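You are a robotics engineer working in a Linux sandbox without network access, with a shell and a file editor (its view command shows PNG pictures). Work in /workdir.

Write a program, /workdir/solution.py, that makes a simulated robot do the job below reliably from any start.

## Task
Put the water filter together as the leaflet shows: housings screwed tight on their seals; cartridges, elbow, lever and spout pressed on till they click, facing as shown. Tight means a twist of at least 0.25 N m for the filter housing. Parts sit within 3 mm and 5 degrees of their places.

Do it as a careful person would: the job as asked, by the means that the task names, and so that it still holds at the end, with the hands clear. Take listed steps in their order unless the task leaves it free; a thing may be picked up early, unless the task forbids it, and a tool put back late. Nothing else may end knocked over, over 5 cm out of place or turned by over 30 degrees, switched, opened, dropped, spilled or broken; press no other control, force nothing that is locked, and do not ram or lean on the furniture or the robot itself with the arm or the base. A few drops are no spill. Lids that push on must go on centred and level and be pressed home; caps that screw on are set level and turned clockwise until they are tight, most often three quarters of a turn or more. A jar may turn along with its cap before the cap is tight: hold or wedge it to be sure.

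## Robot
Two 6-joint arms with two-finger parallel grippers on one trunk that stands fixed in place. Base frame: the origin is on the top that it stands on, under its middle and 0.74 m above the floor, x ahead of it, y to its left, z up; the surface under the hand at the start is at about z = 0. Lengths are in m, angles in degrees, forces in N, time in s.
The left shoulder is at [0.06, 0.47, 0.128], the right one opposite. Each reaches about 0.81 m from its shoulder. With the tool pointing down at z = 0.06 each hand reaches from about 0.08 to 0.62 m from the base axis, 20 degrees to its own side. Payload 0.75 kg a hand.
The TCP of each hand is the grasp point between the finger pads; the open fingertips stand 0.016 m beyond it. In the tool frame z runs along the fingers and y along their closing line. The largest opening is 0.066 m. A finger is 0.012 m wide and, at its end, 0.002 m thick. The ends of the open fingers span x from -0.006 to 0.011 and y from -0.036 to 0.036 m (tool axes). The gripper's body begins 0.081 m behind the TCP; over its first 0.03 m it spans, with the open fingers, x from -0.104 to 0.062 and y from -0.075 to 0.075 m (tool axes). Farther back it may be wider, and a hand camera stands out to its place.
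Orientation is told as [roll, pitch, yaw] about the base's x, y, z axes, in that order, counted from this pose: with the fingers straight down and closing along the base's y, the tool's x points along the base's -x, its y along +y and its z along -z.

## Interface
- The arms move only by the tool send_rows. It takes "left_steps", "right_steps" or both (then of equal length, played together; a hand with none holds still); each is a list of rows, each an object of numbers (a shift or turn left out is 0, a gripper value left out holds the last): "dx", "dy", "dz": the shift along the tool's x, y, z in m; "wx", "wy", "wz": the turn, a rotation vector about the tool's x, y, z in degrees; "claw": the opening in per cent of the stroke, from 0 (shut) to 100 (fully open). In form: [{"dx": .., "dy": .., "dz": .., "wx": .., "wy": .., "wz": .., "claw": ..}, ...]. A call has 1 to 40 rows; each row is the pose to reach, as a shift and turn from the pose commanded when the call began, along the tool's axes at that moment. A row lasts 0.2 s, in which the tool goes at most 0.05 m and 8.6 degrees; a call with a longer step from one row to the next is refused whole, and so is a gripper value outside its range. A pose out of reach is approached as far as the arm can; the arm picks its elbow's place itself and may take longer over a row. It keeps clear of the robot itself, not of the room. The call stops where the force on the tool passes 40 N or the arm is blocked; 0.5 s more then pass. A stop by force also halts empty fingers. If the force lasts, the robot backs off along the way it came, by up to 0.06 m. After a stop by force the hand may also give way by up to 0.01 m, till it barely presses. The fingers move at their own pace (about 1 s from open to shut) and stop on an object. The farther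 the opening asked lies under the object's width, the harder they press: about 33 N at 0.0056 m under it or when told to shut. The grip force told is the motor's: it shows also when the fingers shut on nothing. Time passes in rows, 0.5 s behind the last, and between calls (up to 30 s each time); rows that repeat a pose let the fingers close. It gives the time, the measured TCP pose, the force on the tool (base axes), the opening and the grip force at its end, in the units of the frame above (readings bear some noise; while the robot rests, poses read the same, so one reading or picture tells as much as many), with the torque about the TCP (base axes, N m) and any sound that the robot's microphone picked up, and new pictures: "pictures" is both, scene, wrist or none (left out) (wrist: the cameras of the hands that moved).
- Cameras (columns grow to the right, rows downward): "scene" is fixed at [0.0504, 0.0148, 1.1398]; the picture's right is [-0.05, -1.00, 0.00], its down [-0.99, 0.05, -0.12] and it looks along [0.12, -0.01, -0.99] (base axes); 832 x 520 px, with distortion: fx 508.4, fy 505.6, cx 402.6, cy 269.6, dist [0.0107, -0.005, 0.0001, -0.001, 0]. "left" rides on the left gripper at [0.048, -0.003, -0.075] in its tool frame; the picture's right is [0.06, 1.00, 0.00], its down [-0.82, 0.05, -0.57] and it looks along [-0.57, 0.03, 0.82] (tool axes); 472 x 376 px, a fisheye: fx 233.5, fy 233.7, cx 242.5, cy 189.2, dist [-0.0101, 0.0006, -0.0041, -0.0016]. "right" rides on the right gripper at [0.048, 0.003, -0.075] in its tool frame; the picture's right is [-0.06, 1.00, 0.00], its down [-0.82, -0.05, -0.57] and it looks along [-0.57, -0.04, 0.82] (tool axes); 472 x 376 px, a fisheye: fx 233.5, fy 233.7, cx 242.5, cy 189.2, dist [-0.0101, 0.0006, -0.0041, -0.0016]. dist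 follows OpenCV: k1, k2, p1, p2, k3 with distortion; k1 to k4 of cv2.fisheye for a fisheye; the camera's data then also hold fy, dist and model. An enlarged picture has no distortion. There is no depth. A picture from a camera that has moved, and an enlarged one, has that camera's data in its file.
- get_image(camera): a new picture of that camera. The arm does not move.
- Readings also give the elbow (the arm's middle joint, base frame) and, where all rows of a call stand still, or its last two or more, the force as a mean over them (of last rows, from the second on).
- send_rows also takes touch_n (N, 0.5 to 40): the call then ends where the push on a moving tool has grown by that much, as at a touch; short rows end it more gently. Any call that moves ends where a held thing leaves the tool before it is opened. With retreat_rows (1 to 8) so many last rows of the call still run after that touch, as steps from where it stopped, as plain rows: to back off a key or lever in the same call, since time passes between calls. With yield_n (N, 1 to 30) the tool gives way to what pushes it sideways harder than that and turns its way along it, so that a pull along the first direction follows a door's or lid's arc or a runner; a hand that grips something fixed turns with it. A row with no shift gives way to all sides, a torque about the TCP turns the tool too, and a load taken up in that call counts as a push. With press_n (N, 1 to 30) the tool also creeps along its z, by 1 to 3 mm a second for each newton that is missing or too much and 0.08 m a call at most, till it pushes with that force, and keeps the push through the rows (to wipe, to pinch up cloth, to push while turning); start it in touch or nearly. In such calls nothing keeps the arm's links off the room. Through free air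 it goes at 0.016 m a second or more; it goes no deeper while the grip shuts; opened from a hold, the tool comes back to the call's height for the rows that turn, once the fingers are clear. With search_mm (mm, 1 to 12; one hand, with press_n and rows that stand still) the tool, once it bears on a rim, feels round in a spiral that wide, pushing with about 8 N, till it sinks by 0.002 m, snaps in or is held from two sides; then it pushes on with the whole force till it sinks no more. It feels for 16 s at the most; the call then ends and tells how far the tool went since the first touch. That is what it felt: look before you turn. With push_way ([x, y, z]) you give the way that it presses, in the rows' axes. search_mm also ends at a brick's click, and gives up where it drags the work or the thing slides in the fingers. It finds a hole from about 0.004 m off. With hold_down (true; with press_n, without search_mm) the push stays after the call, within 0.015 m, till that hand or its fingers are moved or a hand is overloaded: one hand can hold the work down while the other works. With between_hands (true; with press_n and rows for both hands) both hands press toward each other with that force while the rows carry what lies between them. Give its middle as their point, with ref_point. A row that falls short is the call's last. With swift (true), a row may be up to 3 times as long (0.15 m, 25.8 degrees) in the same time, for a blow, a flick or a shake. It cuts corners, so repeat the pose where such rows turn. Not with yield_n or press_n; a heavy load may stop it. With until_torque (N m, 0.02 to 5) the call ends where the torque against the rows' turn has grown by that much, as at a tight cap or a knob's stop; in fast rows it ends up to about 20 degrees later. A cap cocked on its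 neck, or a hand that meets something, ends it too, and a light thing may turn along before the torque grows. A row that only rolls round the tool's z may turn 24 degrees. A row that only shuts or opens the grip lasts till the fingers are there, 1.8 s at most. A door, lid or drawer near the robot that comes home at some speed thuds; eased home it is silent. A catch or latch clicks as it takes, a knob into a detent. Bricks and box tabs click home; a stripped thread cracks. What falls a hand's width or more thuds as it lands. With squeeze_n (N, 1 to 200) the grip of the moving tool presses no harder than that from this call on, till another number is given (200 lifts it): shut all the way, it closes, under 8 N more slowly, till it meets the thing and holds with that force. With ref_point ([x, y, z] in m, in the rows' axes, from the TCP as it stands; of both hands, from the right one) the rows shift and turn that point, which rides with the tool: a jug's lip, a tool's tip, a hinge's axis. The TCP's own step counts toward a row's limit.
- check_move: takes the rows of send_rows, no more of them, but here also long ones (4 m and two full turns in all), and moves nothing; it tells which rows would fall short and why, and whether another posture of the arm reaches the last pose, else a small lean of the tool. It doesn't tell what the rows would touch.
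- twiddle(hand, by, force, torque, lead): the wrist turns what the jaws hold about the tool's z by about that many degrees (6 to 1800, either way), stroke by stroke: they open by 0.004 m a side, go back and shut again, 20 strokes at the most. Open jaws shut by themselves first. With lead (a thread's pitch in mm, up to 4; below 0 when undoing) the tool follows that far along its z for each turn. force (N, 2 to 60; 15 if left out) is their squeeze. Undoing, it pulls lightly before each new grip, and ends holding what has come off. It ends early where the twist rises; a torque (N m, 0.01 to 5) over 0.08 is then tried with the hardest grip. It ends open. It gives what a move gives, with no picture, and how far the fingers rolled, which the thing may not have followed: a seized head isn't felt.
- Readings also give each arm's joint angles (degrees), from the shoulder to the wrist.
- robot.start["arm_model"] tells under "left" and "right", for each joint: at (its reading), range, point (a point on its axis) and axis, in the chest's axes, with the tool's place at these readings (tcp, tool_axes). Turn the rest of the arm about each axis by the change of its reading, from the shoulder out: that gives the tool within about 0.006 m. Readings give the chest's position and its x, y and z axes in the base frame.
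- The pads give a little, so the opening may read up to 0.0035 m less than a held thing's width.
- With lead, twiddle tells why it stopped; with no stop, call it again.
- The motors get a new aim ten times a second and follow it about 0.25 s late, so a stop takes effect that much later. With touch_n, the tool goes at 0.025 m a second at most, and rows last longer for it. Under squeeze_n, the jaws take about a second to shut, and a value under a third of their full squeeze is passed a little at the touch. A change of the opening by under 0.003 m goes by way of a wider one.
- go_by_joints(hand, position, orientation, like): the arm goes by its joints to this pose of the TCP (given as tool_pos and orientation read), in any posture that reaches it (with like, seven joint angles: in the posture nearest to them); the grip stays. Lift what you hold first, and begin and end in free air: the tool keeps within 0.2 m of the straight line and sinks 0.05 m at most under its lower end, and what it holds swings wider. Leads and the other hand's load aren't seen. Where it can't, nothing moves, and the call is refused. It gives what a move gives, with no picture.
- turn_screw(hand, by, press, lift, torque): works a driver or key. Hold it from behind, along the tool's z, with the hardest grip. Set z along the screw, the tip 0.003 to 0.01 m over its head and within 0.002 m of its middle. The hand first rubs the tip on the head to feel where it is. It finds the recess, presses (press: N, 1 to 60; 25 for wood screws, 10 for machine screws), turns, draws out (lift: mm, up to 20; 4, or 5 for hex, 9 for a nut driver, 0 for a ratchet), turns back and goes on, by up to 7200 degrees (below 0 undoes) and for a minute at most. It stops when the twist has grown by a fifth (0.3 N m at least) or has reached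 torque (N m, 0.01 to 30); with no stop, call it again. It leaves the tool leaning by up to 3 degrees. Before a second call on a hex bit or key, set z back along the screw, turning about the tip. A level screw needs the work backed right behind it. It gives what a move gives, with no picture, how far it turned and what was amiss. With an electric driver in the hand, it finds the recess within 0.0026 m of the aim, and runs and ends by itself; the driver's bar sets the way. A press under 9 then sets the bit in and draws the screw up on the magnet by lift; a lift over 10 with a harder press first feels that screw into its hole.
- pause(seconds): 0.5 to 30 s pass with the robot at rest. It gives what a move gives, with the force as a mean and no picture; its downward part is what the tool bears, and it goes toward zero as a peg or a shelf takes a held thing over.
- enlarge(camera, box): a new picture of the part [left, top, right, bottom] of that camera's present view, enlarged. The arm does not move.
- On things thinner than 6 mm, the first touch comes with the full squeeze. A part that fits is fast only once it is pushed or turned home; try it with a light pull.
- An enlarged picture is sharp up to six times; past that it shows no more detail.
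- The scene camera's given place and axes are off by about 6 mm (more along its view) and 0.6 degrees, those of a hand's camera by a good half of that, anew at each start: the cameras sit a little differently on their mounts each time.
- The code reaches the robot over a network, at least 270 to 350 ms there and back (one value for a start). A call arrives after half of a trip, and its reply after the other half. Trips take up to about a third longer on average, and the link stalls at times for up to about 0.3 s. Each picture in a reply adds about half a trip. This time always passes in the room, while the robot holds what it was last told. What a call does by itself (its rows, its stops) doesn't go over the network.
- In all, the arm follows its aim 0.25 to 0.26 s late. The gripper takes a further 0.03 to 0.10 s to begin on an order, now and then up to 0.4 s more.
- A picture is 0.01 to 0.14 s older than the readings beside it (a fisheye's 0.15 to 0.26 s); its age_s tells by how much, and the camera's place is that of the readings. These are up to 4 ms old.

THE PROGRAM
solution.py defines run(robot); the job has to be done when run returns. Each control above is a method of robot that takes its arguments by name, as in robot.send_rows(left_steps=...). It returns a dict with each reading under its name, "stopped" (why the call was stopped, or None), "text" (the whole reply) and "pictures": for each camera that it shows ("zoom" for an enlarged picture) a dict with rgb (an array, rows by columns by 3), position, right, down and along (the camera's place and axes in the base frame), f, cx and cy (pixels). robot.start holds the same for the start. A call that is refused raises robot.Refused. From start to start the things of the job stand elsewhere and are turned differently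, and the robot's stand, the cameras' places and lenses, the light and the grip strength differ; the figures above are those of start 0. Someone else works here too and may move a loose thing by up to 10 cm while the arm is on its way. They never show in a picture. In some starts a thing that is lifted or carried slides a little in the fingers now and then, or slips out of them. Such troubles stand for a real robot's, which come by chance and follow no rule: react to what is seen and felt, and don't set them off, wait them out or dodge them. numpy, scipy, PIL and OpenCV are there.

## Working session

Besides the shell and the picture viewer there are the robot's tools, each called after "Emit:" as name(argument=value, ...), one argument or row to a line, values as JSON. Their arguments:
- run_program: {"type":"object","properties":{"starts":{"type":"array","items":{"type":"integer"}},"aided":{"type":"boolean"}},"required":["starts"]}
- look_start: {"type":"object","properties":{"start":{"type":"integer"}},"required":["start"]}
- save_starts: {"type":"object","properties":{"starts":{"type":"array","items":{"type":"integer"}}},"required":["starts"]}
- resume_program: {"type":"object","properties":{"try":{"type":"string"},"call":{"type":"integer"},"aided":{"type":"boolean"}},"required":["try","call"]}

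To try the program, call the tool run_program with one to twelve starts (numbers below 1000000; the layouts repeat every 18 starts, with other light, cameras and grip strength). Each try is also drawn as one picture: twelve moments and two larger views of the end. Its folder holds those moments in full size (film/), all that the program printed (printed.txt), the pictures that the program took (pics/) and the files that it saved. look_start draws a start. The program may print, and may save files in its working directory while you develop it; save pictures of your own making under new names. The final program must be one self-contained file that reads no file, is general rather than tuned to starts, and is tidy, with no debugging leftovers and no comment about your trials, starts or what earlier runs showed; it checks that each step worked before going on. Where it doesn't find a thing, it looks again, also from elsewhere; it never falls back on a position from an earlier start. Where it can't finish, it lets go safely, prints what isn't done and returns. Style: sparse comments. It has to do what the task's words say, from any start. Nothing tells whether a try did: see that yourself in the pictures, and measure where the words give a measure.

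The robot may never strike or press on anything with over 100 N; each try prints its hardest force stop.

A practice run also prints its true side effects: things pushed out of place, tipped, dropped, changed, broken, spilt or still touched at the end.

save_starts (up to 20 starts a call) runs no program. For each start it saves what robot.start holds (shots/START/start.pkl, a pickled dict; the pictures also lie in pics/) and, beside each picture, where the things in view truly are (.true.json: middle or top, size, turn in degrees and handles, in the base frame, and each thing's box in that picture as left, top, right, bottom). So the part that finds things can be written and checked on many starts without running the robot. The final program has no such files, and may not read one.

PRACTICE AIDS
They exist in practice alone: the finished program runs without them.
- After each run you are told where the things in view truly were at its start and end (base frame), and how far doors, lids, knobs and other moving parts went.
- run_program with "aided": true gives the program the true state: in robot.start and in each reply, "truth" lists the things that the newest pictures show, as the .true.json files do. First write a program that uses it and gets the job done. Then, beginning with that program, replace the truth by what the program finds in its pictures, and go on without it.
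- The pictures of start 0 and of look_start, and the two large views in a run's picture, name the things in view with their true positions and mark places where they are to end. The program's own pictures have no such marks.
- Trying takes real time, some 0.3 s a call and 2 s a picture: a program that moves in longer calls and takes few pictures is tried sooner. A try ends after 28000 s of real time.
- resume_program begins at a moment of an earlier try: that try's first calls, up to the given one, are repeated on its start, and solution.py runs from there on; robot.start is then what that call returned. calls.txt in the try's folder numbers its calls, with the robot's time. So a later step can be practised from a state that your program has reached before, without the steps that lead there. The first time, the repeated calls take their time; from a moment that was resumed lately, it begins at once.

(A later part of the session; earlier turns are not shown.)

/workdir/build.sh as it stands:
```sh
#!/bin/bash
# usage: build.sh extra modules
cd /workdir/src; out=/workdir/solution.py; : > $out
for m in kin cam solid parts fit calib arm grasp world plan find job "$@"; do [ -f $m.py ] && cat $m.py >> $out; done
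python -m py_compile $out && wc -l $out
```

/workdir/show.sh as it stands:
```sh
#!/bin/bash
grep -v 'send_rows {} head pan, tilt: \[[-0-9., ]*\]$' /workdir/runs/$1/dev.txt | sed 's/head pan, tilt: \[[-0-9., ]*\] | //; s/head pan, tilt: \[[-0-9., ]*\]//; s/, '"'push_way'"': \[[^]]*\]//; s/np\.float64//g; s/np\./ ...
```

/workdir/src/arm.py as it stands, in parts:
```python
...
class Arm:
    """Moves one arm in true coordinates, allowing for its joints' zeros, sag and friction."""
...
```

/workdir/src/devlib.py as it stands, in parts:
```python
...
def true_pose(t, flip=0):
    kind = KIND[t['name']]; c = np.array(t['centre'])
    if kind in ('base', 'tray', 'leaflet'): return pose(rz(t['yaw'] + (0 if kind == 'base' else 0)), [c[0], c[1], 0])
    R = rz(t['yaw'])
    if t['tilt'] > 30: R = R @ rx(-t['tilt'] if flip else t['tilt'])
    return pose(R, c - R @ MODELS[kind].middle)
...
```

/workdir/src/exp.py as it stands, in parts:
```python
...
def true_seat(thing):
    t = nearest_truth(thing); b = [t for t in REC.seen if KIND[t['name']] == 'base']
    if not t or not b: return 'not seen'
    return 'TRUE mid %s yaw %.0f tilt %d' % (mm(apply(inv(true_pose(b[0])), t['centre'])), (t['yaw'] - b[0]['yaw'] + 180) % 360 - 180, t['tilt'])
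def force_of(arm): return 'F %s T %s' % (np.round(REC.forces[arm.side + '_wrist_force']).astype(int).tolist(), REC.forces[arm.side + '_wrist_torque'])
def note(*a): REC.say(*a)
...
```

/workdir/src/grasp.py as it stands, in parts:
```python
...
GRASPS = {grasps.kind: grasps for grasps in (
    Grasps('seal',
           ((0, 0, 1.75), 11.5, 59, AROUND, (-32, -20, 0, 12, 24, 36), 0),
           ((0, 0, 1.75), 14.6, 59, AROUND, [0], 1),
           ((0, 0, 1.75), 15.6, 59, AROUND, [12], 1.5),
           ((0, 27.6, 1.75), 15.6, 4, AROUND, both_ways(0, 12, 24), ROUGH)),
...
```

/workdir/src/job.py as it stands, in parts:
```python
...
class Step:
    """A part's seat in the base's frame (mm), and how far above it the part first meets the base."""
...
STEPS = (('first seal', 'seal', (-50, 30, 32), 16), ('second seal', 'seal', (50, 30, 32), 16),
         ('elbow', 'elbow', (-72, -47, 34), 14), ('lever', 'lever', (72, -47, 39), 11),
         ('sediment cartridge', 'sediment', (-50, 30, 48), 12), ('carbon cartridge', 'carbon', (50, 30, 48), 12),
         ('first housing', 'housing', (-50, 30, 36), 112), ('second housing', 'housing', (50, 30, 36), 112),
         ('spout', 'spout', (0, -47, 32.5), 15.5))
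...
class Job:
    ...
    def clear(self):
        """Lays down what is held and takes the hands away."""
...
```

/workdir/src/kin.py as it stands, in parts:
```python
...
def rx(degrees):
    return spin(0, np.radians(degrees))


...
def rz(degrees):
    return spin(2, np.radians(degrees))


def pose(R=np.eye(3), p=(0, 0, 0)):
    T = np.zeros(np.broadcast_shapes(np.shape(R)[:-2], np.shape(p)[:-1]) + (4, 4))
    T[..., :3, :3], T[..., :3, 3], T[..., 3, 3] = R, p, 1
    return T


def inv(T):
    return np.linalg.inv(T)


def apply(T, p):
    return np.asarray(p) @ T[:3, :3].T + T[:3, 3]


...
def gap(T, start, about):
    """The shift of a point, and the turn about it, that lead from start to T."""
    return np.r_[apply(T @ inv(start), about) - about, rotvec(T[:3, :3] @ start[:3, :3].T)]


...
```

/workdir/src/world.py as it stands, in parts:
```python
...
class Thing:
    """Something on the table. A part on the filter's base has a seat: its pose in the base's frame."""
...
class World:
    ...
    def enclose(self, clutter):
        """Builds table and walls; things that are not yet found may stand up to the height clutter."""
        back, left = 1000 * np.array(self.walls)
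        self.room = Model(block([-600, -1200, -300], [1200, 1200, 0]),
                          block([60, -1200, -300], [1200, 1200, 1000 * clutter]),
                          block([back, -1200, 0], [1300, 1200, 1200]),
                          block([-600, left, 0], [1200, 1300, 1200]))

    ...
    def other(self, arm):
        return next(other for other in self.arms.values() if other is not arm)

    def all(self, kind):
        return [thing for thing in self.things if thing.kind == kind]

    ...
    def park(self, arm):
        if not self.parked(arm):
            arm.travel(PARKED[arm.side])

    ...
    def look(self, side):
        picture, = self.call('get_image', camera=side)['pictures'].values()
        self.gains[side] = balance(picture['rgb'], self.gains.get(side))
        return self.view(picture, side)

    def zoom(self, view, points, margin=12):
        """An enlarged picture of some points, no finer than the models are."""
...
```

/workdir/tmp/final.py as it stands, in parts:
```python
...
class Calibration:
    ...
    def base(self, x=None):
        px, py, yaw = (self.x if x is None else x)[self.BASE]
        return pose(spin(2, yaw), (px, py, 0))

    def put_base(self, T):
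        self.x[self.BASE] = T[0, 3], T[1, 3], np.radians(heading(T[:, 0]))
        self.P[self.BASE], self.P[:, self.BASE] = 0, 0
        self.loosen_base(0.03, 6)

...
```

View /workdir/tmp/a.png

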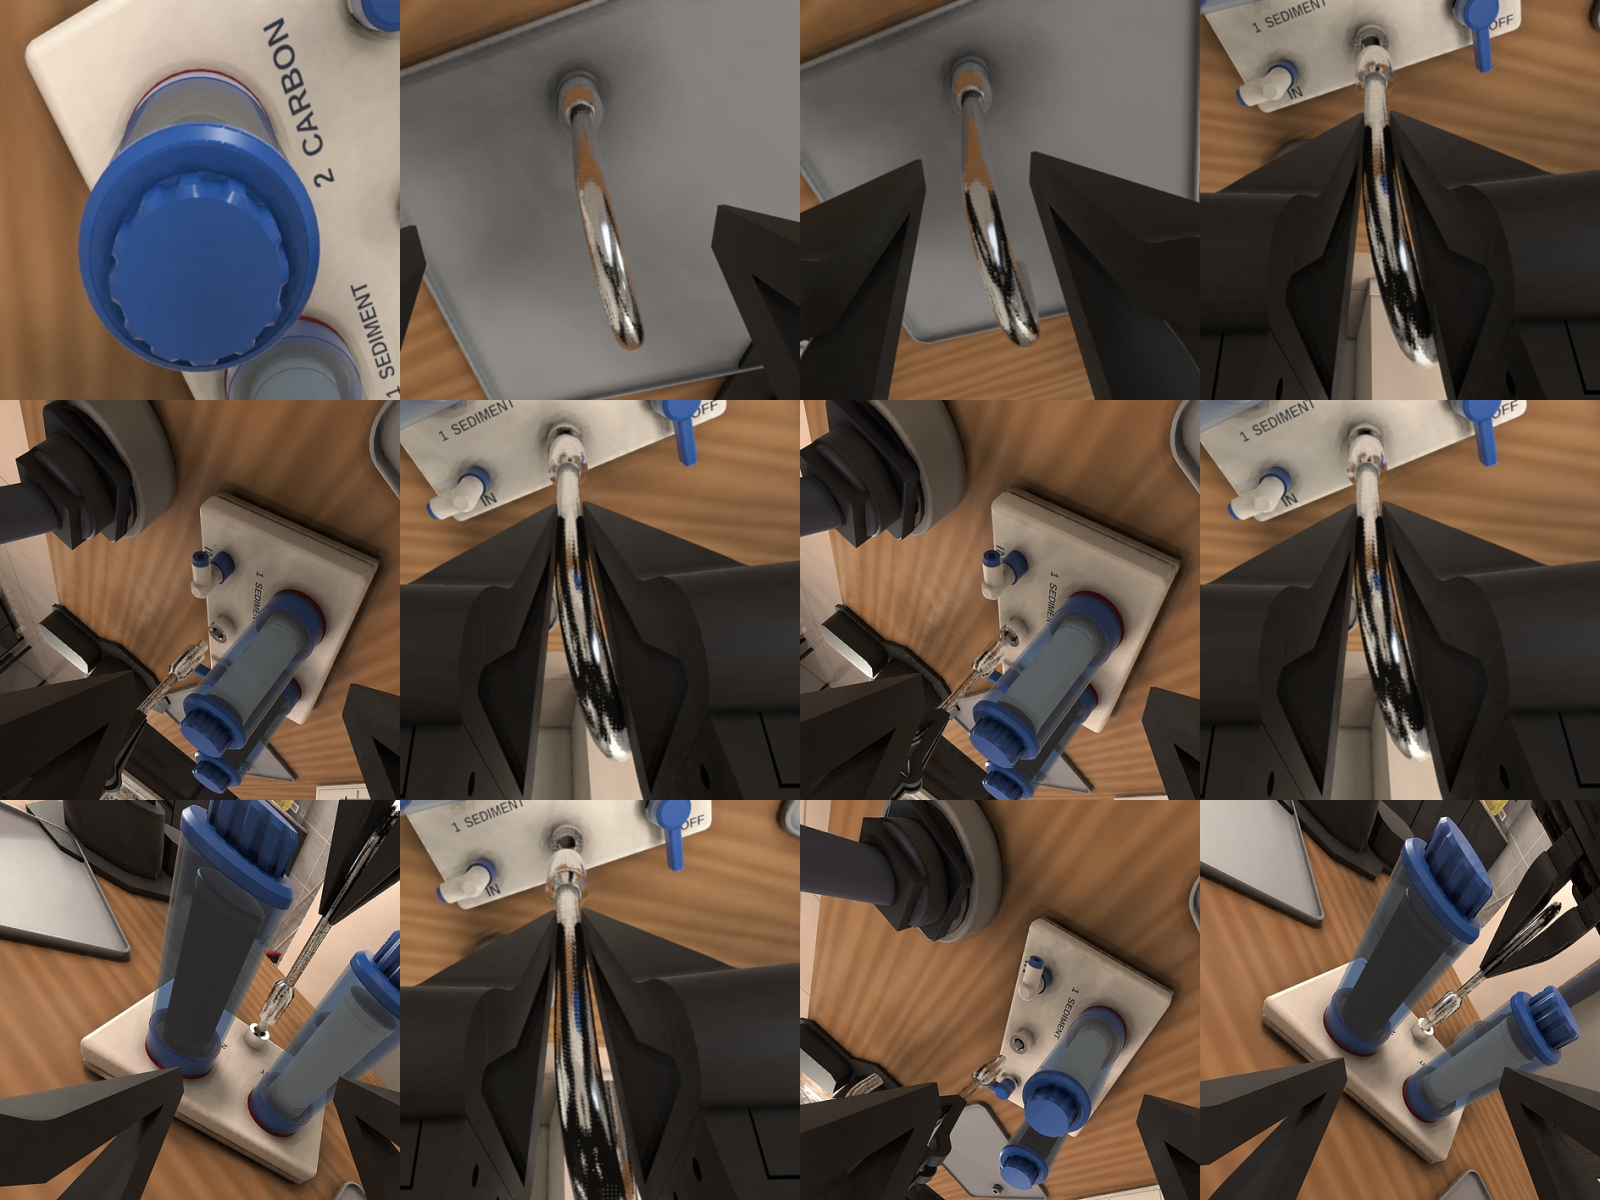

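```bash
cd /workdir && sed -n '596,662p' runs/027_start107/calls.txt | awk '{printf "%s:%s:%s ", $1,$2,substr($4,1,3)}' | fold -w 200; echo; cat src/exp.py | tail -14; cat src/exp1.py src/exp2.py src/exp4.py
```

```text
596:1210.3:sen 597:1211.8:sen 598:1213.3:sen 599:1213.7:get 600:1214.2:enl 601:1216.5:sen 602:1218.0:sen 603:1223.6:sen 604:1228.9:sen 605:1230.2:sen 606:1237.7:sen 607:1239.2:sen 608:1241.2:sen 609:1
245.8:sen 610:1247.7:sen 611:1249.5:sen 612:1251.2:sen 613:1252.7:sen 614:1255.5:sen 615:1255.9:get 616:1256.5:enl 617:1259.8:sen 618:1264.0:sen 619:1264.4:get 620:1265.0:enl 621:1266.8:sen 622:1269.5
:sen 623:1271.0:sen 624:1272.5:sen 625:1272.9:get 626:1273.5:enl 627:1276.1:sen 628:1277.6:sen 629:1279.0:sen 630:1280.5:sen 631:1282.8:sen 632:1289.0:sen 633:1292.6:sen 634:1293.0:get 635:1293.5:enl 
636:1294.1:get 637:1294.7:enl 638:1299.7:sen 639:1301.1:sen 640:1302.6:sen 641:1304.1:sen 642:1304.5:get 643:1305.0:enl 644:1305.6:get 645:1306.2:enl 646:1312.0:sen 647:1312.4:get 648:1313.0:enl 649:1
313.6:get 650:1314.2:enl 651:1318.9:sen 652:1320.4:sen 653:1322.0:sen 654:1324.8:sen 655:1326.7:sen 656:1328.8:sen 657:1330.5:sen 658:1332.2:sen 659:1334.1:sen 660:1335.2:sen 661:1338.7:sen 662:1344.5
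:sen 
def keep_views(world, views, tag='views', what=None, **more):
    extra = dict(more, walls=world.walls, spot=world.spot, index=world.things.index(getattr(what, 'held', what)) if what else None, grip=getattr(what, 'grip', None), row=getattr(what, 'row', None), tool=getattr(what, 'T', None), seen=REC.seen, x=world.calibration.x, P=world.calibration.P, readings={s: (r.q, r.width, r.T) for s, r in world.readings.items()}, held={s: a.held and (world.things.index(a.held), a.grip, a.row) for s, a in world.arms.items()}, unsure=[t.unsure for t in world.things])
    pickle.dump(([(v.rgb, world.gains[v.side], v.side, v.T, v.f, v.fy, v.centre, v.fisheye, v.k, [T for m, T in v.blockers]) for v in views], [(t.kind, t.T, t.seat) for t in world.things], list(REC.known.values()), extra), open('%s%04d.pkl' % (tag, REC.n), 'wb'))
def dev_drop(arm, step): pass
def dev_steps(steps): return steps
main = run
def run(robot):
    global REC
    REC = R = Recorder(robot)
    try:
        main(R)
    except Exception:
        import traceback; R.say(traceback.format_exc()); print(traceback.format_exc()[-500:])
    R.say('END cpu', time.process_time())
def dev_steps(steps): return []
_prep = Job.prepare
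def _p(self):
    _prep(self)
    note('STOCK', ' '.join('%s %s' % (t.kind[:4], '-' if t.kind == 'rails' or not nearest_truth(t) else '%.0f' % (1000 * np.linalg.norm((t.middle - nearest_truth(t)['centre'])[:2]))) for t in self.world.things))
Job.prepare = _p
def dev_steps(steps): return []
def take_stock(world, spots=()):
    views = [view for spot in AREAS for view in overview(world, np.array(spot))]
    keep_views(world, views)
def dev_steps(steps): return [steps[2], steps[6], steps[7]]
_do = Job.do
def _d(self, step):
    try: _do(self, step)
    except Trouble as t: note('FAILED', step.name); self.clear()
Job.do = _d
Job.screw_on = lambda self, step, arm, goal: arm and (arm.slide(raised(goal, 0.006) @ inv(arm.grip), 0.12, 2), self.release(arm), self.check(arm, step))
ATTEMPTS, LIMIT = 2, 850
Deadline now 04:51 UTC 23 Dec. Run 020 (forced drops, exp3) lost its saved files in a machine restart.
```

```bash
cd /workdir && cat > src/exp6.py <<'EOF'
def dev_steps(steps): return steps[-1:]
def seat_all(world):
    for step in [Step(*s) for s in STEPS[:-1]]:
        thing = Thing(step.kind, world.calibration.base() @ step.seat); thing.seat = step.seat; world.things.append(thing)
_fb = find_base
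def find_base(world):
    world.robot.get_image(camera='scene')
    ts = list(REC.known.values())
    if any(KIND[t['name']] == 'housing' and t['centre'][2] > 0.1 for t in ts):
        b = [t for t in ts if KIND[t['name']] == 'base'][0]
        world.things.append(Thing('base', true_pose(b))); world.calibration.put_base(true_pose(b)); seat_all(world)
    else: _fb(world)
_prep = Job.prepare
def _p(self):
    _prep(self)
    if not any(t.seat is not None for t in self.world.things): seat_all(self.world)
Job.prepare = _p
_follow = Arm.follow
def _f(self, path, speed=1.0, push=0.0, **o):
    r = _follow(self, path, speed, push, **o)
    if push and self.held:
        v = self.world.look(self.world.other(self).side); self.world.look(self.side)
        note('    true', true_seat(self.held), 'grip', REC.forces[self.side + '_grasp_force'])
    return r
Arm.follow = _f
ATTEMPTS = 2
EOF
./build.sh devlib exp exp6
```

```text
2251 /workdir/solution.py
```

Emit:
resume_program(
  try="027_start107",
  call=614,
  aided=true,
)

```text
start 107: the program ran to its end; ended at 1544 s after 116 calls; force stops 0; side effects: none; picture: runs/028_start107/film.png
truly, at the start (base frame, m): water filter foot middle [0.199, -0.02, 0.03], turned -64.0 degrees; filter seal middle [0.22, 0.33, 0.015], turned 90.0 degrees; filter seal middle [0.22, 0.22, 0.015], turned 90.0 degrees; inlet elbow middle [0.148, 0.291, 0.012], turned -75.0 degrees; flow lever middle [0.403, -0.147, 0.012], turned -180.0 degrees; sediment cartridge middle [0.344, 0.448, 0.05], turned -140.0 degrees; carbon cartridge middle [0.418, -0.076, 0.05], turned -8.0 degrees; filter housing middle [0.405, 0.027, 0.072], turned 157.0 degrees; filter housing middle [0.231, -0.267, 0.076], turned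 -153.0 degrees; filter spout middle [0.35, -0.393, 0.088], turned -105.0 degrees; filter leaflet middle [0.565, -0.031, 0.133], turned -90.0 degrees; grey cartridge tray middle [0.295, 0.275, 0.01], turned -90.0 degrees; grey housing tray middle [0.288, -0.376, 0.01], turned -105.0 degrees
truly, at the end (base frame, m): water filter foot middle [0.2, -0.019, 0.03], turned -64.0 degrees; filter seal middle [0.249, -0.051, 0.034], turned 67.0 degrees; filter seal middle [0.205, 0.039, 0.034], turned 73.0 degrees; inlet elbow middle [0.122, 0.032, 0.055], turned -64.0 degrees; flow lever middle [0.177, -0.111, 0.052], turned -64.0 degrees; sediment cartridge middle [0.205, 0.039, 0.099], turned 159.0 degrees; carbon cartridge middle [0.249, -0.051, 0.099], turned 10.0 degrees; filter housing middle [0.205, 0.039, 0.108], turned 130.0 degrees; filter housing middle [0.249, -0.051, 0.108], turned -167.0 degrees; filter spout middle [0.133, -0.052, 0.117], turned -64.0 degrees; grey housing tray middle [0.287, -0.377, 0.01], turned -105.0 degrees; grey cartridge tray middle [0.29, 0.28, 0.01], turned -91.0 degrees
The filter is put together.
```

```bash
cd /workdir; ./show.sh 028_start107 | grep -v -E 'rank|review|sweep' | cut -c1-230 | tail -50
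```

```text
[4 1265s] cal left 0.89 137.10000000000002 [-0.0,-0.4,-0.3,-1.0,1.2,-1.8]
[6 1271s] cal left 0.84 159.1 [0.1,0.1,-0.2,-1.6,1.6,0.1]
[8 1280s] cal left 0.98 126.4 [0.0,-0.1,-0.0,-2.0,1.8,1.0]
[11 1294s] cal left 0.94 140.0 [-0.0,-0.1,-0.0,-2.0,1.7,0.8]
[14 1306s] cal right 0.91 147.65 [0.8,0.9,0.3,-2.9,-1.4,1.7]
[16 1312s] cal right 0.89 167.95000000000002 [1.7,0.9,0.2,-3.7,-1.0,2.7]
[18 1318s] cal right 0.96 150.60000000000002 [1.4,1.0,-0.0,-3.5,-0.6,1.8]
[21 1332s] cal right 0.95 149.9 [1.3,1.1,-0.2,-3.5,-0.6,1.7]
[62 1425s]   inspect spout True est-true [1.9,-0.5,-3.5] yaw -104.3/-105 tilt 1.3/2
[63 1436s] PLAN spout right True 0.72 row 0 lean 1 0 yaw -0
[67 1445s]   sight spout 0.78 392 [2.2,-1.2,0.7] [-0.6,-1.5,0.3] est-true [4.0,-1.7,-2.9] yaw -104.0/-105 tilt 2.9/2
[71 1450s]   sight spout 0.76 387 [0.4,0.1,-0.7] [0.1,0.4,-0.0] est-true [4.5,-1.5,-3.5] yaw -104.0/-105 tilt 2.5/2
[74 1457s]   width 9.2
[81 1469s]   base 0.91/271 anchor 0.93/197 [0.8,0.3,-0.5] [-0.0,-0.2,-0.3]
[81 1469s]   match 7 0.64 ['80','91','78','50','-98','72','44'] ['0.63/292','0.29/123']
[81 1469s]   measure [-4.4,-1.2,-2.6] [-0.5,1.0,-2.0] est-true [-2.4,-1.5,-1.9] yaw -65.5/-65 tilt 1.1/1
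[90 1483s]   base 0.89/300 anchor 0.89/205 [0.8,0.5,-0.7] [0.0,-0.2,-0.3]
[95 1490s]   base 0.89/295 anchor 0.95/191 [0.2,0.7,-2.6] [-0.1,-0.1,-0.4]
[95 1490s]   match 7 0.59 ['88','85','76','66','5','53','31'] ['0.58/308','0.36/104','0.34/138']
[95 1490s]   measure [1.4,0.1,-0.7] [0.4,-1.7,0.9] est-true [-3.3,-2.3,-3.1] yaw -62.6/-63 tilt 1.9/1
[99 1504s]   hover [0.1,-0.3,20.4] [-0.1,0.3,-0.1]
[100 1506s]   lowered 0 [-0.1,1.0,10.6] [0.1,-0.1,0.2] F [2,1,6] T [-0.39,0.13,0.03] []
[101 1508s] send_rows {} heard: snap
[103 1508s]     true TRUE mid [0.3,-74.7,117.0] yaw 0 tilt 0 grip 22.0
[103 1508s]   press 2 [-0.8,-0.3,-0.9] [-0.0,0.0,0.1] F [0,3,10] T [-0.35,-0.04,0.11] ['snap']
[109 1514s]   base 0.88/308 anchor 0.96/211 [0.2,0.9,-2.8] [-0.1,-0.1,-0.4]
[109 1514s]   match 14 0.79 ['218','220','209','213','182','212','89','84','122','112','93','106','106','102'] ['0.68/354','0.46/192']
[109 1514s]   check spout 0.7 tilt 0.3 yaw -0.0 TRUE mid [0.3,-74.7,117.0] yaw 0 tilt 0
[109 1514s] DONE spout
[113 1530s]   base 0.90/363 anchor 0.90/363 [-0.5,-0.5,0.2] [0.1,0.2,-0.2]
[113 1530s]   match 7 0.72 ['171','169','143','-2','103','29','13'] ['0.46/343']
[113 1530s]   check spout -2.7 tilt 1.5 yaw -0.3 TRUE mid [0.3,-74.7,117.0] yaw 0 tilt 0
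[116 1544s] END cpu 46.138622869
```

```bash
cd /workdir && for r in runs/02[2356]_start*; do ./show.sh $(basename $r) | awk -v r=$(basename $r) '/PLAN spout/{f=1} f&&/PLAN spout|press |lowered|TROUBLE/{print r, $0} /DONE spout/{f=0}' ; done | sed 's/_start/ /' | cut -c1-150 | grep -E 'press|TROUBLE' | head -120
```

```text
022 38 [623 1332s]   press 2 [0.8,-0.6,0.3] [0.0,-0.2,0.3] F [9,22,8] T [-0.45,0.42,0.05] ['snap']
022 40 [631 1274s]   press 2 [-0.5,0.0,0.2] [-0.0,0.3,0.1] F [0,-4,8] T [-0.06,0.16,0.03] ['snap']
022 41 [581 1151s]   press 2 [0.7,-0.2,0.4] [-0.0,-0.0,-0.1] F [1,19,7] T [-0.35,0.08,-0.15] ['snap']
022 42 [828 1656s]   press 2 [1.0,0.2,-0.3] [0.1,-0.3,0.2] F [-5,-8,1] T [0.17,-0.2,-0.01] ['snap']
022 43 [575 1158s]   press 2 [1.6,0.7,2.1] [0.3,-0.3,0.3] F [1,0,12] T [-0.28,0.15,-0.03] ['snap']
022 44 [687 1400s]   press 2 [-0.3,0.2,2.3] [0.2,-0.2,0.5] F [14,22,8] T [-0.29,0.06,0.1] []
022 44 [688 1403s]   press 5 [0.1,0.1,0.9] [0.1,0.0,-0.1] F [-11,-15,3] T [0.31,-0.31,-0.06] ['snap']
022 45 [647 1310s]   press 2 [0.1,-0.1,1.0] [0.3,-0.1,0.2] F [7,15,4] T [-0.34,0.06,-0.06] ['snap']
022 46 [610 1305s]   press 2 [2.3,-0.6,-0.7] [0.0,-0.4,0.1] F [-3,-5,3] T [-0.11,0.02,0.05] ['snap']
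022 47 [584 1210s] TROUBLE no spout can be brought to its place
022 47 [598 1247s] TROUBLE no spout can be brought to its place
022 47 [610 1274s] TROUBLE no spout can be brought to its place
022 47 [621 1298s] TROUBLE no spout can be brought to its place
022 47 [632 1322s] TROUBLE no spout can be brought to its place
022 47 [643 1348s] TROUBLE no spout can be brought to its place
022 47 [654 1376s] TROUBLE no spout can be brought to its place
022 47 [665 1401s] TROUBLE no spout can be brought to its place
022 48 [600 1256s]   press 2 [0.3,0.5,1.2] [0.1,0.1,-0.1] F [1,2,11] T [-0.34,0.19,0.02] ['snap']
022 53 [710 1439s]   press 2 [0.6,-0.6,0.4] [-0.2,-0.1,0.0] F [2,7,17] T [-0.47,0.05,0.07] ['snap']
023 17 [645 1290s]   press 2 [-1.4,-0.7,-0.9] [-0.2,0.1,0.0] F [2,3,8] T [-0.35,0.08,0.05] []
023 17 [646 1292s]   press 5 [-0.3,-0.7,-2.1] [-0.1,-0.0,0.1] F [0,1,13] T [-0.15,0.0,0.01] ['snap']
023 54 [745 1541s]   press 2 [0.9,0.1,1.0] [0.1,-0.3,-0.1] F [10,22,7] T [-0.28,0.18,0.01] []
023 54 [746 1544s]   press 5 [0.9,-0.6,-0.2] [-0.3,-0.0,0.2] F [-4,-8,4] T [0.11,-0.03,-0.01] ['snap']
023 55 [689 1485s]   press 2 [-0.3,2.2,1.8] [0.7,-0.2,0.1] F [8,19,8] T [-0.24,0.25,-0.09] ['snap']
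023 57 [656 1290s]   press 2 [0.5,0.1,0.2] [0.0,-0.0,0.1] F [3,5,15] T [-0.47,0.18,0.05] ['snap']
023 63 [635 1347s]   press 2 [0.9,0.4,0.7] [0.4,-0.2,0.3] F [9,20,8] T [-0.42,0.23,0.02] []
023 63 [636 1350s]   press 5 [0.4,-0.3,-0.2] [-0.0,-0.0,-0.2] F [-4,-13,4] T [0.27,-0.13,0.04] ['snap']
023 63 [637 1352s] TROUBLE out of the right arm's reach
023 65 [752 1485s]   press 2 [-2.8,-2.2,2.0] [-0.3,0.1,-0.0] F [-12,12,2] T [-0.19,0.12,0.07] ['snap']
023 67 [625 1286s] TROUBLE the spout slipped out of the fingers
023 67 [762 1722s] TROUBLE no spout can be brought to its place
023 67 [870 2096s] TROUBLE no spout can be brought to its place
023 67 [977 2444s] TROUBLE no spout can be brought to its place
023 67 [1085 2820s] TROUBLE no spout can be brought to its place
023 68 [624 1297s]   press 2 [-0.4,1.4,1.1] [0.5,-0.0,0.1] F [2,7,12] T [-0.51,0.1,0.06] ['snap']
023 69 [630 1332s]   press 2 [1.5,-0.0,0.9] [0.3,-0.3,-0.1] F [4,13,16] T [-0.48,0.07,-0.1] ['snap']
023 70 [669 1373s]   press 2 [0.3,0.6,0.0] [-0.1,-0.2,-0.2] F [3,8,15] T [-0.4,0.05,0.0] ['snap']
023 70 [675 1378s] TROUBLE the spout faces the wrong way
023 70 [721 1473s]   press 2 [0.2,-0.1,0.4] [-0.0,-0.1,-0.1] F [1,3,9] T [-0.16,-0.03,0.0] ['snap']
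023 71 [639 1264s]   press 2 [0.9,0.1,0.2] [0.2,-0.2,0.2] F [1,5,13] T [-0.48,-0.01,0.05] ['snap']
023 9 [641 1345s]   press 2 [0.1,-0.7,1.2] [0.2,-0.3,0.2] F [8,20,7] T [-0.38,0.17,0.0] []
023 9 [642 1348s]   press 5 [0.2,-0.5,-0.0] [-0.2,0.0,-0.2] F [-8,-19,1] T [0.27,-0.26,0.02] ['snap']
025 84 [907 2002s] TROUBLE the spout slipped out of the fingers
025 84 [949 2121s] TROUBLE the fingers missed the spout
025 84 [977 2182s] TROUBLE the right arm was stopped in row 3 (right hand): the force on the tool passed its limit at 50 N (the readings are from afte
025 84 [1042 2330s]   press 2 [3.1,-2.3,1.0] [-0.2,-0.5,0.3] F [3,6,2] T [-0.34,-0.07,0.01] []
025 84 [1043 2332s]   press 5 [1.9,-0.4,0.8] [-0.0,-0.5,-0.2] F [-3,-16,8] T [0.04,-0.03,0.05] ['snap']
025 85 [975 1999s]   press 2 [1.3,0.4,1.5] [0.5,-0.2,-0.0] F [8,11,16] T [-0.41,0.14,0.08] ['snap']
025 85 [985 2019s] TROUBLE the spout faces the wrong way
025 85 [1043 2128s]   press 2 [1.1,1.4,-0.0] [0.3,-0.2,-0.2] F [-3,8,5] T [-0.21,-0.28,0.03] ['snap']
025 86 [1047 2285s]   press 2 [0.4,-2.0,0.1] [-0.2,-0.0,-0.4] F [0,5,14] T [-0.44,0.24,-0.07] ['snap']
025 87 [836 1706s] TROUBLE the spout cannot be made out in the hand
025 87 [840 1731s] TROUBLE the spout slipped out of the fingers
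025 87 [954 1999s]   press 2 [0.7,0.9,-1.3] [0.4,-0.2,-0.4] F [-2,0,6] T [0.27,0.04,0.01] ['snap']
025 88 [788 1704s]   press 2 [3.1,3.6,4.8] [0.9,-0.5,0.0] F [4,10,21] T [-0.44,-0.09,0.07] []
025 88 [789 1705s]   press 5 [1.6,0.4,2.4] [0.4,-0.3,0.0] F [3,6,18] T [0.31,-0.45,-0.03] []
025 88 [790 1707s]   press 8 [1.2,-0.2,2.1] [-0.1,-0.1,-0.2] F [-4,-12,10] T [0.41,-0.45,0.01] []
025 88 [791 1709s]   press 12 [0.5,-2.6,-1.5] [-0.5,-0.0,-0.1] F [5,9,22] T [-0.07,-0.43,-0.05] []
025 88 [792 1711s]   press 16 [-0.4,-3.2,-4.1] [-0.7,0.2,-0.0] F [0,-2,18] T [-0.1,-0.4,0.03] []
025 88 [793 1713s]   press 20 [-1.3,-3.3,-10.3] [-1.3,0.4,0.1] F [-3,-11,12] T [0.41,-0.65,-0.01] []
025 88 [793 1713s] TROUBLE the spout does not click
025 88 [813 1762s] TROUBLE the spout cannot be made out in the hand
025 88 [848 1852s]   press 2 [1.9,0.7,-3.4] [0.1,-0.3,-0.3] F [2,5,6] T [-0.17,0.02,0.01] []
025 88 [849 1853s]   press 5 [2.8,-2.8,-6.4] [-0.7,-0.1,-0.1] F [-5,-14,-2] T [0.36,-0.33,0.01] []
025 88 [849 1853s] TROUBLE the spout does not click
025 88 [852 1868s] TROUBLE the spout slipped out of the fingers
025 89 [760 1640s]   press 2 [0.4,0.2,-0.4] [-0.2,0.2,-0.0] F [1,5,14] T [-0.52,0.03,0.08] ['snap']
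025 90 [941 2078s]   press 2 [1.4,0.8,2.0] [-0.1,-0.2,0.5] F [8,-12,8] T [0.35,0.32,-0.02] ['snap']
025 90 [948 2092s] TROUBLE the spout faces the wrong way
025 90 [997 2190s]   press 2 [0.9,-0.0,0.3] [-0.1,-0.1,0.2] F [5,-8,15] T [0.35,0.28,0.06] ['snap']
025 91 [916 2037s]   press 2 [-0.1,1.2,-0.6] [-0.0,0.0,-0.1] F [1,5,10] T [-0.39,0.23,-0.04] ['snap']
026 100 [655 1330s]   press 2 [1.7,-0.2,1.3] [0.4,-0.4,-0.2] F [14,18,6] T [-0.3,0.09,0.15] []
026 100 [656 1333s]   press 5 [0.5,-0.3,0.4] [-0.2,-0.0,0.1] F [-9,-10,4] T [0.19,-0.32,-0.14] ['snap']
026 101 [704 1418s] TROUBLE the spout cannot be made out in the hand
026 101 [796 1604s]   press 2 [-0.8,-4.5,0.0] [-0.7,-0.2,-0.2] F [-6,5,0] T [-0.35,-0.15,0.01] ['snap']
026 102 [833 1742s]   press 2 [0.2,0.2,0.2] [0.2,-0.3,0.5] F [1,3,14] T [-0.24,0.04,0.09] ['snap']
026 103 [700 1457s]   press 2 [-0.1,0.2,0.9] [0.2,0.1,-0.1] F [6,24,8] T [-0.4,0.17,-0.16] ['snap']
026 92 [701 1475s]   press 2 [1.3,-0.2,1.0] [0.1,-0.1,-0.3] F [9,21,8] T [-0.37,0.2,0.06] ['snap']
026 93 [636 1274s]   press 2 [0.5,0.3,-0.8] [0.1,-0.1,0.3] F [5,11,17] T [-0.58,0.03,0.05] ['snap']
026 94 [657 1344s]   press 2 [0.5,0.5,-0.2] [-0.0,-0.1,0.2] F [4,11,16] T [-0.51,0.07,0.07] ['snap']
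026 95 [645 1308s]   press 2 [1.0,1.5,1.8] [0.3,-0.2,-0.1] F [-1,9,14] T [-0.54,0.07,-0.23] ['snap']
026 96 [665 1363s]   press 2 [1.0,1.0,1.5] [0.3,-0.2,0.0] F [1,1,10] T [-0.02,0.04,0.1] ['snap']
026 97 [584 1241s]   press 2 [0.8,-0.2,1.3] [-0.1,-0.1,0.1] F [1,2,14] T [-0.48,0.28,0.03] ['snap']
026 98 [605 1266s]   press 2 [-0.1,-0.7,-0.1] [-0.1,-0.2,0.0] F [-1,-4,8] T [-0.34,0.06,0.03] ['snap']
026 99 [700 1428s]   press 2 [-0.6,-0.4,0.2] [0.1,0.1,-0.1] F [4,8,0] T [-0.29,0.16,-0.05] ['snap']
```

```bash
cd /workdir && cat > src/exp7.py <<'EOF'
MISS = [np.array([0.003, 0.003, 0])]
_measure = Job.measure
def _m(self, arm, step, socket, slip, thorough):
    base = _measure(self, arm, step, socket, slip, thorough)
    note('    slid', pg(gap(inv(arm.grip), GRASPS[arm.held.kind].G[arm.row, 0], arm.pinch)), true_seat(arm.held), 'EST mid', mm(apply(inv(base), arm.held.middle)))
    return pose(p=MISS[0]) @ base if MISS else base
Job.measure = _m
_slide = Arm.slide
def _sl(self, T, speed=0.5, push=0.0):
    r = _slide(self, T, speed, push)
    if self.held and speed == 0.12:
        MISS.clear()
        w = self.world; w.zoom(w.look(w.other(self).side), apply(w.calibration.base(), [[0, -0.047, 0.03], [0, -0.047, 0.1]]), 25); w.look(self.side)
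        note('    true', true_seat(self.held), force_of(self))
    return r
Arm.slide = _sl
ATTEMPTS = 4
EOF
./build.sh devlib exp exp6 exp7
```

```text
2268 /workdir/solution.py
```

Emit:
resume_program(
  try="027_start107",
  call=614,
  aided=true,
)

```text
start 107: the program ran to its end; ended at 1623 s after 168 calls; force stops 0; side effects: none; picture: runs/029_start107/film.png
truly, at the start (base frame, m): water filter foot middle [0.199, -0.02, 0.03], turned -64.0 degrees; filter seal middle [0.22, 0.33, 0.015], turned 90.0 degrees; filter seal middle [0.22, 0.22, 0.015], turned 90.0 degrees; inlet elbow middle [0.148, 0.291, 0.012], turned -75.0 degrees; flow lever middle [0.403, -0.147, 0.012], turned -180.0 degrees; sediment cartridge middle [0.344, 0.448, 0.05], turned -140.0 degrees; carbon cartridge middle [0.418, -0.076, 0.05], turned -8.0 degrees; filter housing middle [0.405, 0.027, 0.072], turned 157.0 degrees; filter housing middle [0.231, -0.267, 0.076], turned -153.0 degrees; filter spout middle [0.35, -0.393, 0.088], turned -105.0 degrees; filter leaflet middle [0.565, -0.031, 0.133], turned -90.0 degrees; grey cartridge tray middle [0.295, 0.275, 0.01], turned -90.0 degrees; grey housing tray middle [0.288, -0.376, 0.01], turned -105.0 degrees
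truly, at the end (base frame, m): water filter foot middle [0.2, -0.019, 0.03], turned -64.0 degrees; filter seal middle [0.249, -0.051, 0.034], turned 67.0 degrees; filter seal middle [0.205, 0.039, 0.034], turned 73.0 degrees; inlet elbow middle [0.122, 0.032, 0.055], turned -64.0 degrees; flow lever middle [0.177, -0.111, 0.052], turned -64.0 degrees; sediment cartridge middle [0.205, 0.039, 0.099], turned 159.0 degrees; carbon cartridge middle [0.249, -0.051, 0.099], turned 10.0 degrees; filter housing middle [0.205, 0.039, 0.108], turned 130.0 degrees; filter housing middle [0.249, -0.051, 0.108], turned -167.0 degrees; filter spout middle [0.133, -0.052, 0.117], turned -64.0 degrees; grey housing tray middle [0.287, -0.377, 0.01], turned -105.0 degrees; grey cartridge tray middle [0.29, 0.28, 0.01], turned -91.0 degrees
The filter is put together.
```

```bash
cd /workdir; ./show.sh 029_start107 | grep -v -E 'rank|review|sweep|cal ' | cut -c1-200
```

```text
[62 1428s]   inspect spout True est-true [2.4,-1.1,-3.5] yaw -104.4/-105 tilt 1.3/2
[63 1439s] PLAN spout right True 0.72 row 0 lean 1 0 yaw -0
[67 1448s]   sight spout 0.75 396 [1.9,-1.0,0.6] [-0.9,-1.6,0.3] est-true [4.2,-2.1,-3.0] yaw -104.1/-105 tilt 3.1/2
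[71 1453s]   sight spout 0.77 377 [0.3,0.2,-0.7] [0.3,1.2,-0.1] est-true [4.5,-1.8,-3.6] yaw -104.3/-105 tilt 1.9/2
[73 1458s]   width 9.0
[80 1470s]   base 0.93/269 anchor 0.93/194 [0.7,0.3,-0.8] [-0.1,-0.3,-0.3]
[80 1470s]   match 7 0.65 ['83','94','84','50','71','50','41'] ['0.63/293','0.27/123']
[80 1470s]   measure [-3.5,-0.7,-3.1] [-0.1,0.3,-2.2] est-true [-2.3,-1.4,-2.2] yaw -66.2/-65 tilt 0.7/0
[80 1470s]     slid [0.7,3.0,3.0] [0.6,-0.3,2.5] TRUE mid [-0.6,-78.7,149.0] yaw -1 tilt 0 EST mid [-1.8,-78.0,147.1]
[89 1484s]   base 0.88/303 anchor 0.92/210 [0.8,0.4,-0.6] [-0.1,-0.3,-0.3]
[94 1491s]   base 0.90/301 anchor 0.96/186 [0.2,0.6,-2.3] [-0.2,-0.2,-0.4]
[94 1491s]   match 7 0.61 ['89','94','58','68','10','57','40'] ['0.64/310','0.36/137','0.18/81']
[94 1491s]   measure [-3.4,-2.9,0.2] [-1.7,2.0,-0.2] est-true [-2.7,-2.6,-1.6] yaw -63.6/-63 tilt 2.7/1
[94 1491s]     slid [0.8,2.4,3.0] [3.1,0.3,2.7] TRUE mid [-1.5,-71.6,139.0] yaw 1 tilt 1 EST mid [-1.9,-71.4,137.5]
[101 1502s]   base 0.89/314 anchor 0.96/191 [0.2,0.8,-2.5] [-0.1,-0.3,-0.4]
[106 1511s]   base 0.91/315 anchor 0.95/210 [-2.2,-0.3,0.7] [0.3,-0.5,0.0]
[106 1511s]   match 7 0.60 ['101','102','31','67','-7','71','54'] ['0.64/304','0.35/131','0.42/101']
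[106 1511s]   measure [4.9,1.3,1.1] [1.0,-2.2,0.2] est-true [-1.3,-2.1,-1.5] yaw -63.6/-63 tilt 2.8/4
[106 1511s]     slid [0.0,2.1,2.0] [0.7,0.4,2.4] TRUE mid [0.2,-70.2,138.0] yaw 1 tilt 4 EST mid [-0.2,-68.8,136.4]
[111 1526s]   hover [-0.2,0.4,20.4] [-0.2,0.1,0.1]
[115 1528s]     true TRUE mid [0.7,-71.6,130.0] yaw 1 tilt 1 F [4,12,7] T [-0.4,0.13,0.07]
[115 1528s]   lowered 0 [1.6,-0.3,13.5] [0.6,-0.5,-0.1] F [4,12,7] T [-0.4,0.13,0.07] []
[118 1532s]     true TRUE mid [0.7,-71.6,130.0] yaw 2 tilt 1 grip 21.3
[121 1532s]     true TRUE mid [0.7,-71.6,130.0] yaw 2 tilt 1 F [-3,-11,3] T [0.08,-0.1,-0.03]
[121 1532s]   lowered 1 [1.4,-0.3,13.4] [0.5,-0.4,0.2] F [-3,-11,3] T [0.08,-0.1,-0.03] []
[126 1537s]   base 0.90/306 anchor 0.96/213 [-1.9,-0.5,0.5] [0.2,-0.5,-0.0]
[131 1546s]   base 0.90/307 anchor 0.95/208 [0.7,0.1,-1.8] [-0.2,-0.1,-0.3]
[131 1546s]   match 7 0.60 ['96','88','-23','52','-21','20','28'] ['0.64/326','0.32/121','0.18/132']
[131 1546s]   measure [-1.0,0.3,1.2] [0.2,-0.3,1.1] est-true [-2.5,-2.4,-0.3] yaw -62.5/-63 tilt 0.6/1
[131 1546s]     slid [0.8,3.6,0.8] [0.3,0.4,1.3] TRUE mid [-0.2,-71.1,136.0] yaw 1 tilt 1 EST mid [-0.8,-70.5,135.7]
[140 1561s]   base 0.90/297 anchor 0.95/208 [0.5,0.1,-1.9] [-0.2,-0.0,-0.3]
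[145 1570s]   base 0.90/293 anchor 0.87/215 [-2.4,-0.8,0.2] [0.1,-0.5,0.0]
[145 1570s]   match 7 0.62 ['109','85','108','59','47','16','37'] ['0.66/283','0.28/182','0.39/95']
[145 1570s]   measure [0.3,0.6,0.2] [0.1,-0.4,0.4] est-true [-2.5,-2.2,-1.1] yaw -63.0/-64 tilt 0.6/0
[145 1570s]     slid [1.2,3.9,0.6] [-0.1,0.5,0.9] TRUE mid [1.6,-76.5,137.0] yaw 0 tilt 0 EST mid [0.7,-75.7,136.0]
[148 1582s]   hover [-0.1,-0.4,20.2] [-0.2,0.0,-0.1]
[152 1584s]     true TRUE mid [1.2,-75.1,122.0] yaw 0 tilt 0 F [0,1,6] T [-0.3,0.1,-0.03]
[152 1584s]   lowered 0 [0.2,-0.4,7.3] [-0.1,-0.0,-0.1] F [0,1,6] T [-0.3,0.1,-0.03] []
[153 1588s] send_rows {} heard: snap
[155 1588s]     true TRUE mid [0.3,-74.7,117.0] yaw 0 tilt 0 grip 21.9
[155 1588s]   press 2 [-0.8,0.2,0.5] [0.0,0.1,0.1] F [0,7,16] T [-0.4,0.03,0.01] ['snap']
[161 1594s]   base 0.89/310 anchor 0.83/230 [-2.5,-0.6,0.2] [0.2,-0.5,0.1]
[161 1594s]   match 14 0.77 ['241','247','111','244','235','242','110','106','236','138','140','137','116','131'] ['0.69/360','0.54/238']
[161 1594s]   check spout 0.4 tilt 0.2 yaw -0.4 TRUE mid [0.3,-74.7,117.0] yaw 0 tilt 0
[161 1594s] DONE spout
[165 1611s]   base 0.95/262 anchor 0.95/262 [-0.8,-1.1,0.4] [0.1,0.2,0.0]
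[165 1611s]   match 7 0.80 ['199','196','197','140','88','66','75'] ['0.56/508']
[165 1611s]   check spout 0.2 tilt 0.8 yaw -0.7 TRUE mid [0.3,-74.7,117.0] yaw 0 tilt 0
[168 1623s] END cpu 60.976762694
```

```bash
cd /workdir && cat >> src/exp6.py <<'EOF'
_ts = take_stock
def take_stock(world, spots=()):
    if spots or not any(t.seat is not None for t in world.things): return _ts(world, spots)
    for t in REC.known.values():
        kind = KIND[t['name']]
        if kind in ('tray', 'leaflet', 'spout'): world.things.append(Thing(kind, true_pose(t) @ pose(rx(2 * (kind == 'spout')))))
    if not world.all('leaflet'): world.things.append(Thing('leaflet', pose(rz(-90), (0.565, -0.031, 0))))
    world.walls = (0.68, 0.62)
    for arm in world.arms.values(): world.park(arm)
    world.enclose(0)
EOF
cat > src/exp7.py <<'EOF'
MISS = [np.array([0.003, 0.003, 0])]
_measure = Job.measure
def _m(self, arm, step, socket, slip, thorough):
    base = _measure(self, arm, step, socket, slip, thorough)
    note('    slid', pg(gap(inv(arm.grip), GRASPS[arm.held.kind].G[arm.row, 0], arm.pinch)), true_seat(arm.held), 'EST mid', mm(apply(inv(base), arm.held.middle)))
    return pose(p=MISS[0]) @ base if MISS else base
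Job.measure = _m
_slide = Arm.slide
def _sl(self, T, speed=0.5, push=0.0):
    r = _slide(self, T, speed, push)
    if self.held and speed == 0.12:
        w = self.world; w.zoom(w.look(w.other(self).side), apply(w.calibration.base(), [[0, -0.047, 0.03], [0, -0.047, 0.1]]), 25)
        note('    true', true_seat(self.held), force_of(self))
    return r
Arm.slide = _sl
_off = Job.off
Job.off = lambda self, arm, T: _off(self, arm, T) - (np.array([0, 0, 0.005, 0, 0, 0]) if MISS else 0)
_po = Job.press_on
def _pp(self, *a):
    MISS.clear(); return _po(self, *a)
Job.press_on = _pp
ATTEMPTS = 3
EOF
./build.sh devlib exp exp6 exp7
```

```text
2283 /workdir/solution.py
```

Emit:
resume_program(
  try="027_start107",
  call=614,
  aided=true,
)

```text
start 107: the program ran to its end; ended at 1658 s after 185 calls; force stops 0; side effects: filter spout is still touched; picture: runs/030_start107/film.png
truly, at the start (base frame, m): water filter foot middle [0.199, -0.02, 0.03], turned -64.0 degrees; filter seal middle [0.22, 0.33, 0.015], turned 90.0 degrees; filter seal middle [0.22, 0.22, 0.015], turned 90.0 degrees; inlet elbow middle [0.148, 0.291, 0.012], turned -75.0 degrees; flow lever middle [0.403, -0.147, 0.012], turned -180.0 degrees; sediment cartridge middle [0.344, 0.448, 0.05], turned -140.0 degrees; carbon cartridge middle [0.418, -0.076, 0.05], turned -8.0 degrees; filter housing middle [0.405, 0.027, 0.072], turned 157.0 degrees; filter housing middle [0.231, -0.267, 0.076], turned -153.0 degrees; filter spout middle [0.35, -0.393, 0.088], turned -105.0 degrees; filter leaflet middle [0.565, -0.031, 0.133], turned -90.0 degrees; grey cartridge tray middle [0.295, 0.275, 0.01], turned -90.0 degrees; grey housing tray middle [0.288, -0.376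, 0.01], turned -105.0 degrees
truly, at the end (base frame, m): water filter foot middle [0.2, -0.019, 0.03], turned -64.0 degrees; filter seal middle [0.249, -0.051, 0.034], turned 67.0 degrees; filter seal middle [0.205, 0.039, 0.034], turned 73.0 degrees; inlet elbow middle [0.122, 0.032, 0.055], turned -64.0 degrees; flow lever middle [0.177, -0.111, 0.052], turned -64.0 degrees; sediment cartridge middle [0.205, 0.039, 0.099], turned 159.0 degrees; carbon cartridge middle [0.249, -0.051, 0.099], turned 10.0 degrees; filter housing middle [0.205, 0.039, 0.108], turned 130.0 degrees; filter housing middle [0.249, -0.051, 0.108], turned -167.0 degrees; filter spout middle [0.313, -0.407, 0.439], turned 112.0 degrees; grey housing tray middle [0.288, -0.376, 0.01], turned -105.0 degrees; grey cartridge tray middle [0.29, 0.28, 0.01], turned -91.0 degrees
spout: the spout does not click
spout: the spout does not click
spout: the spout does not click
Stopped: the spout failed too often.
Not done: spout.
```

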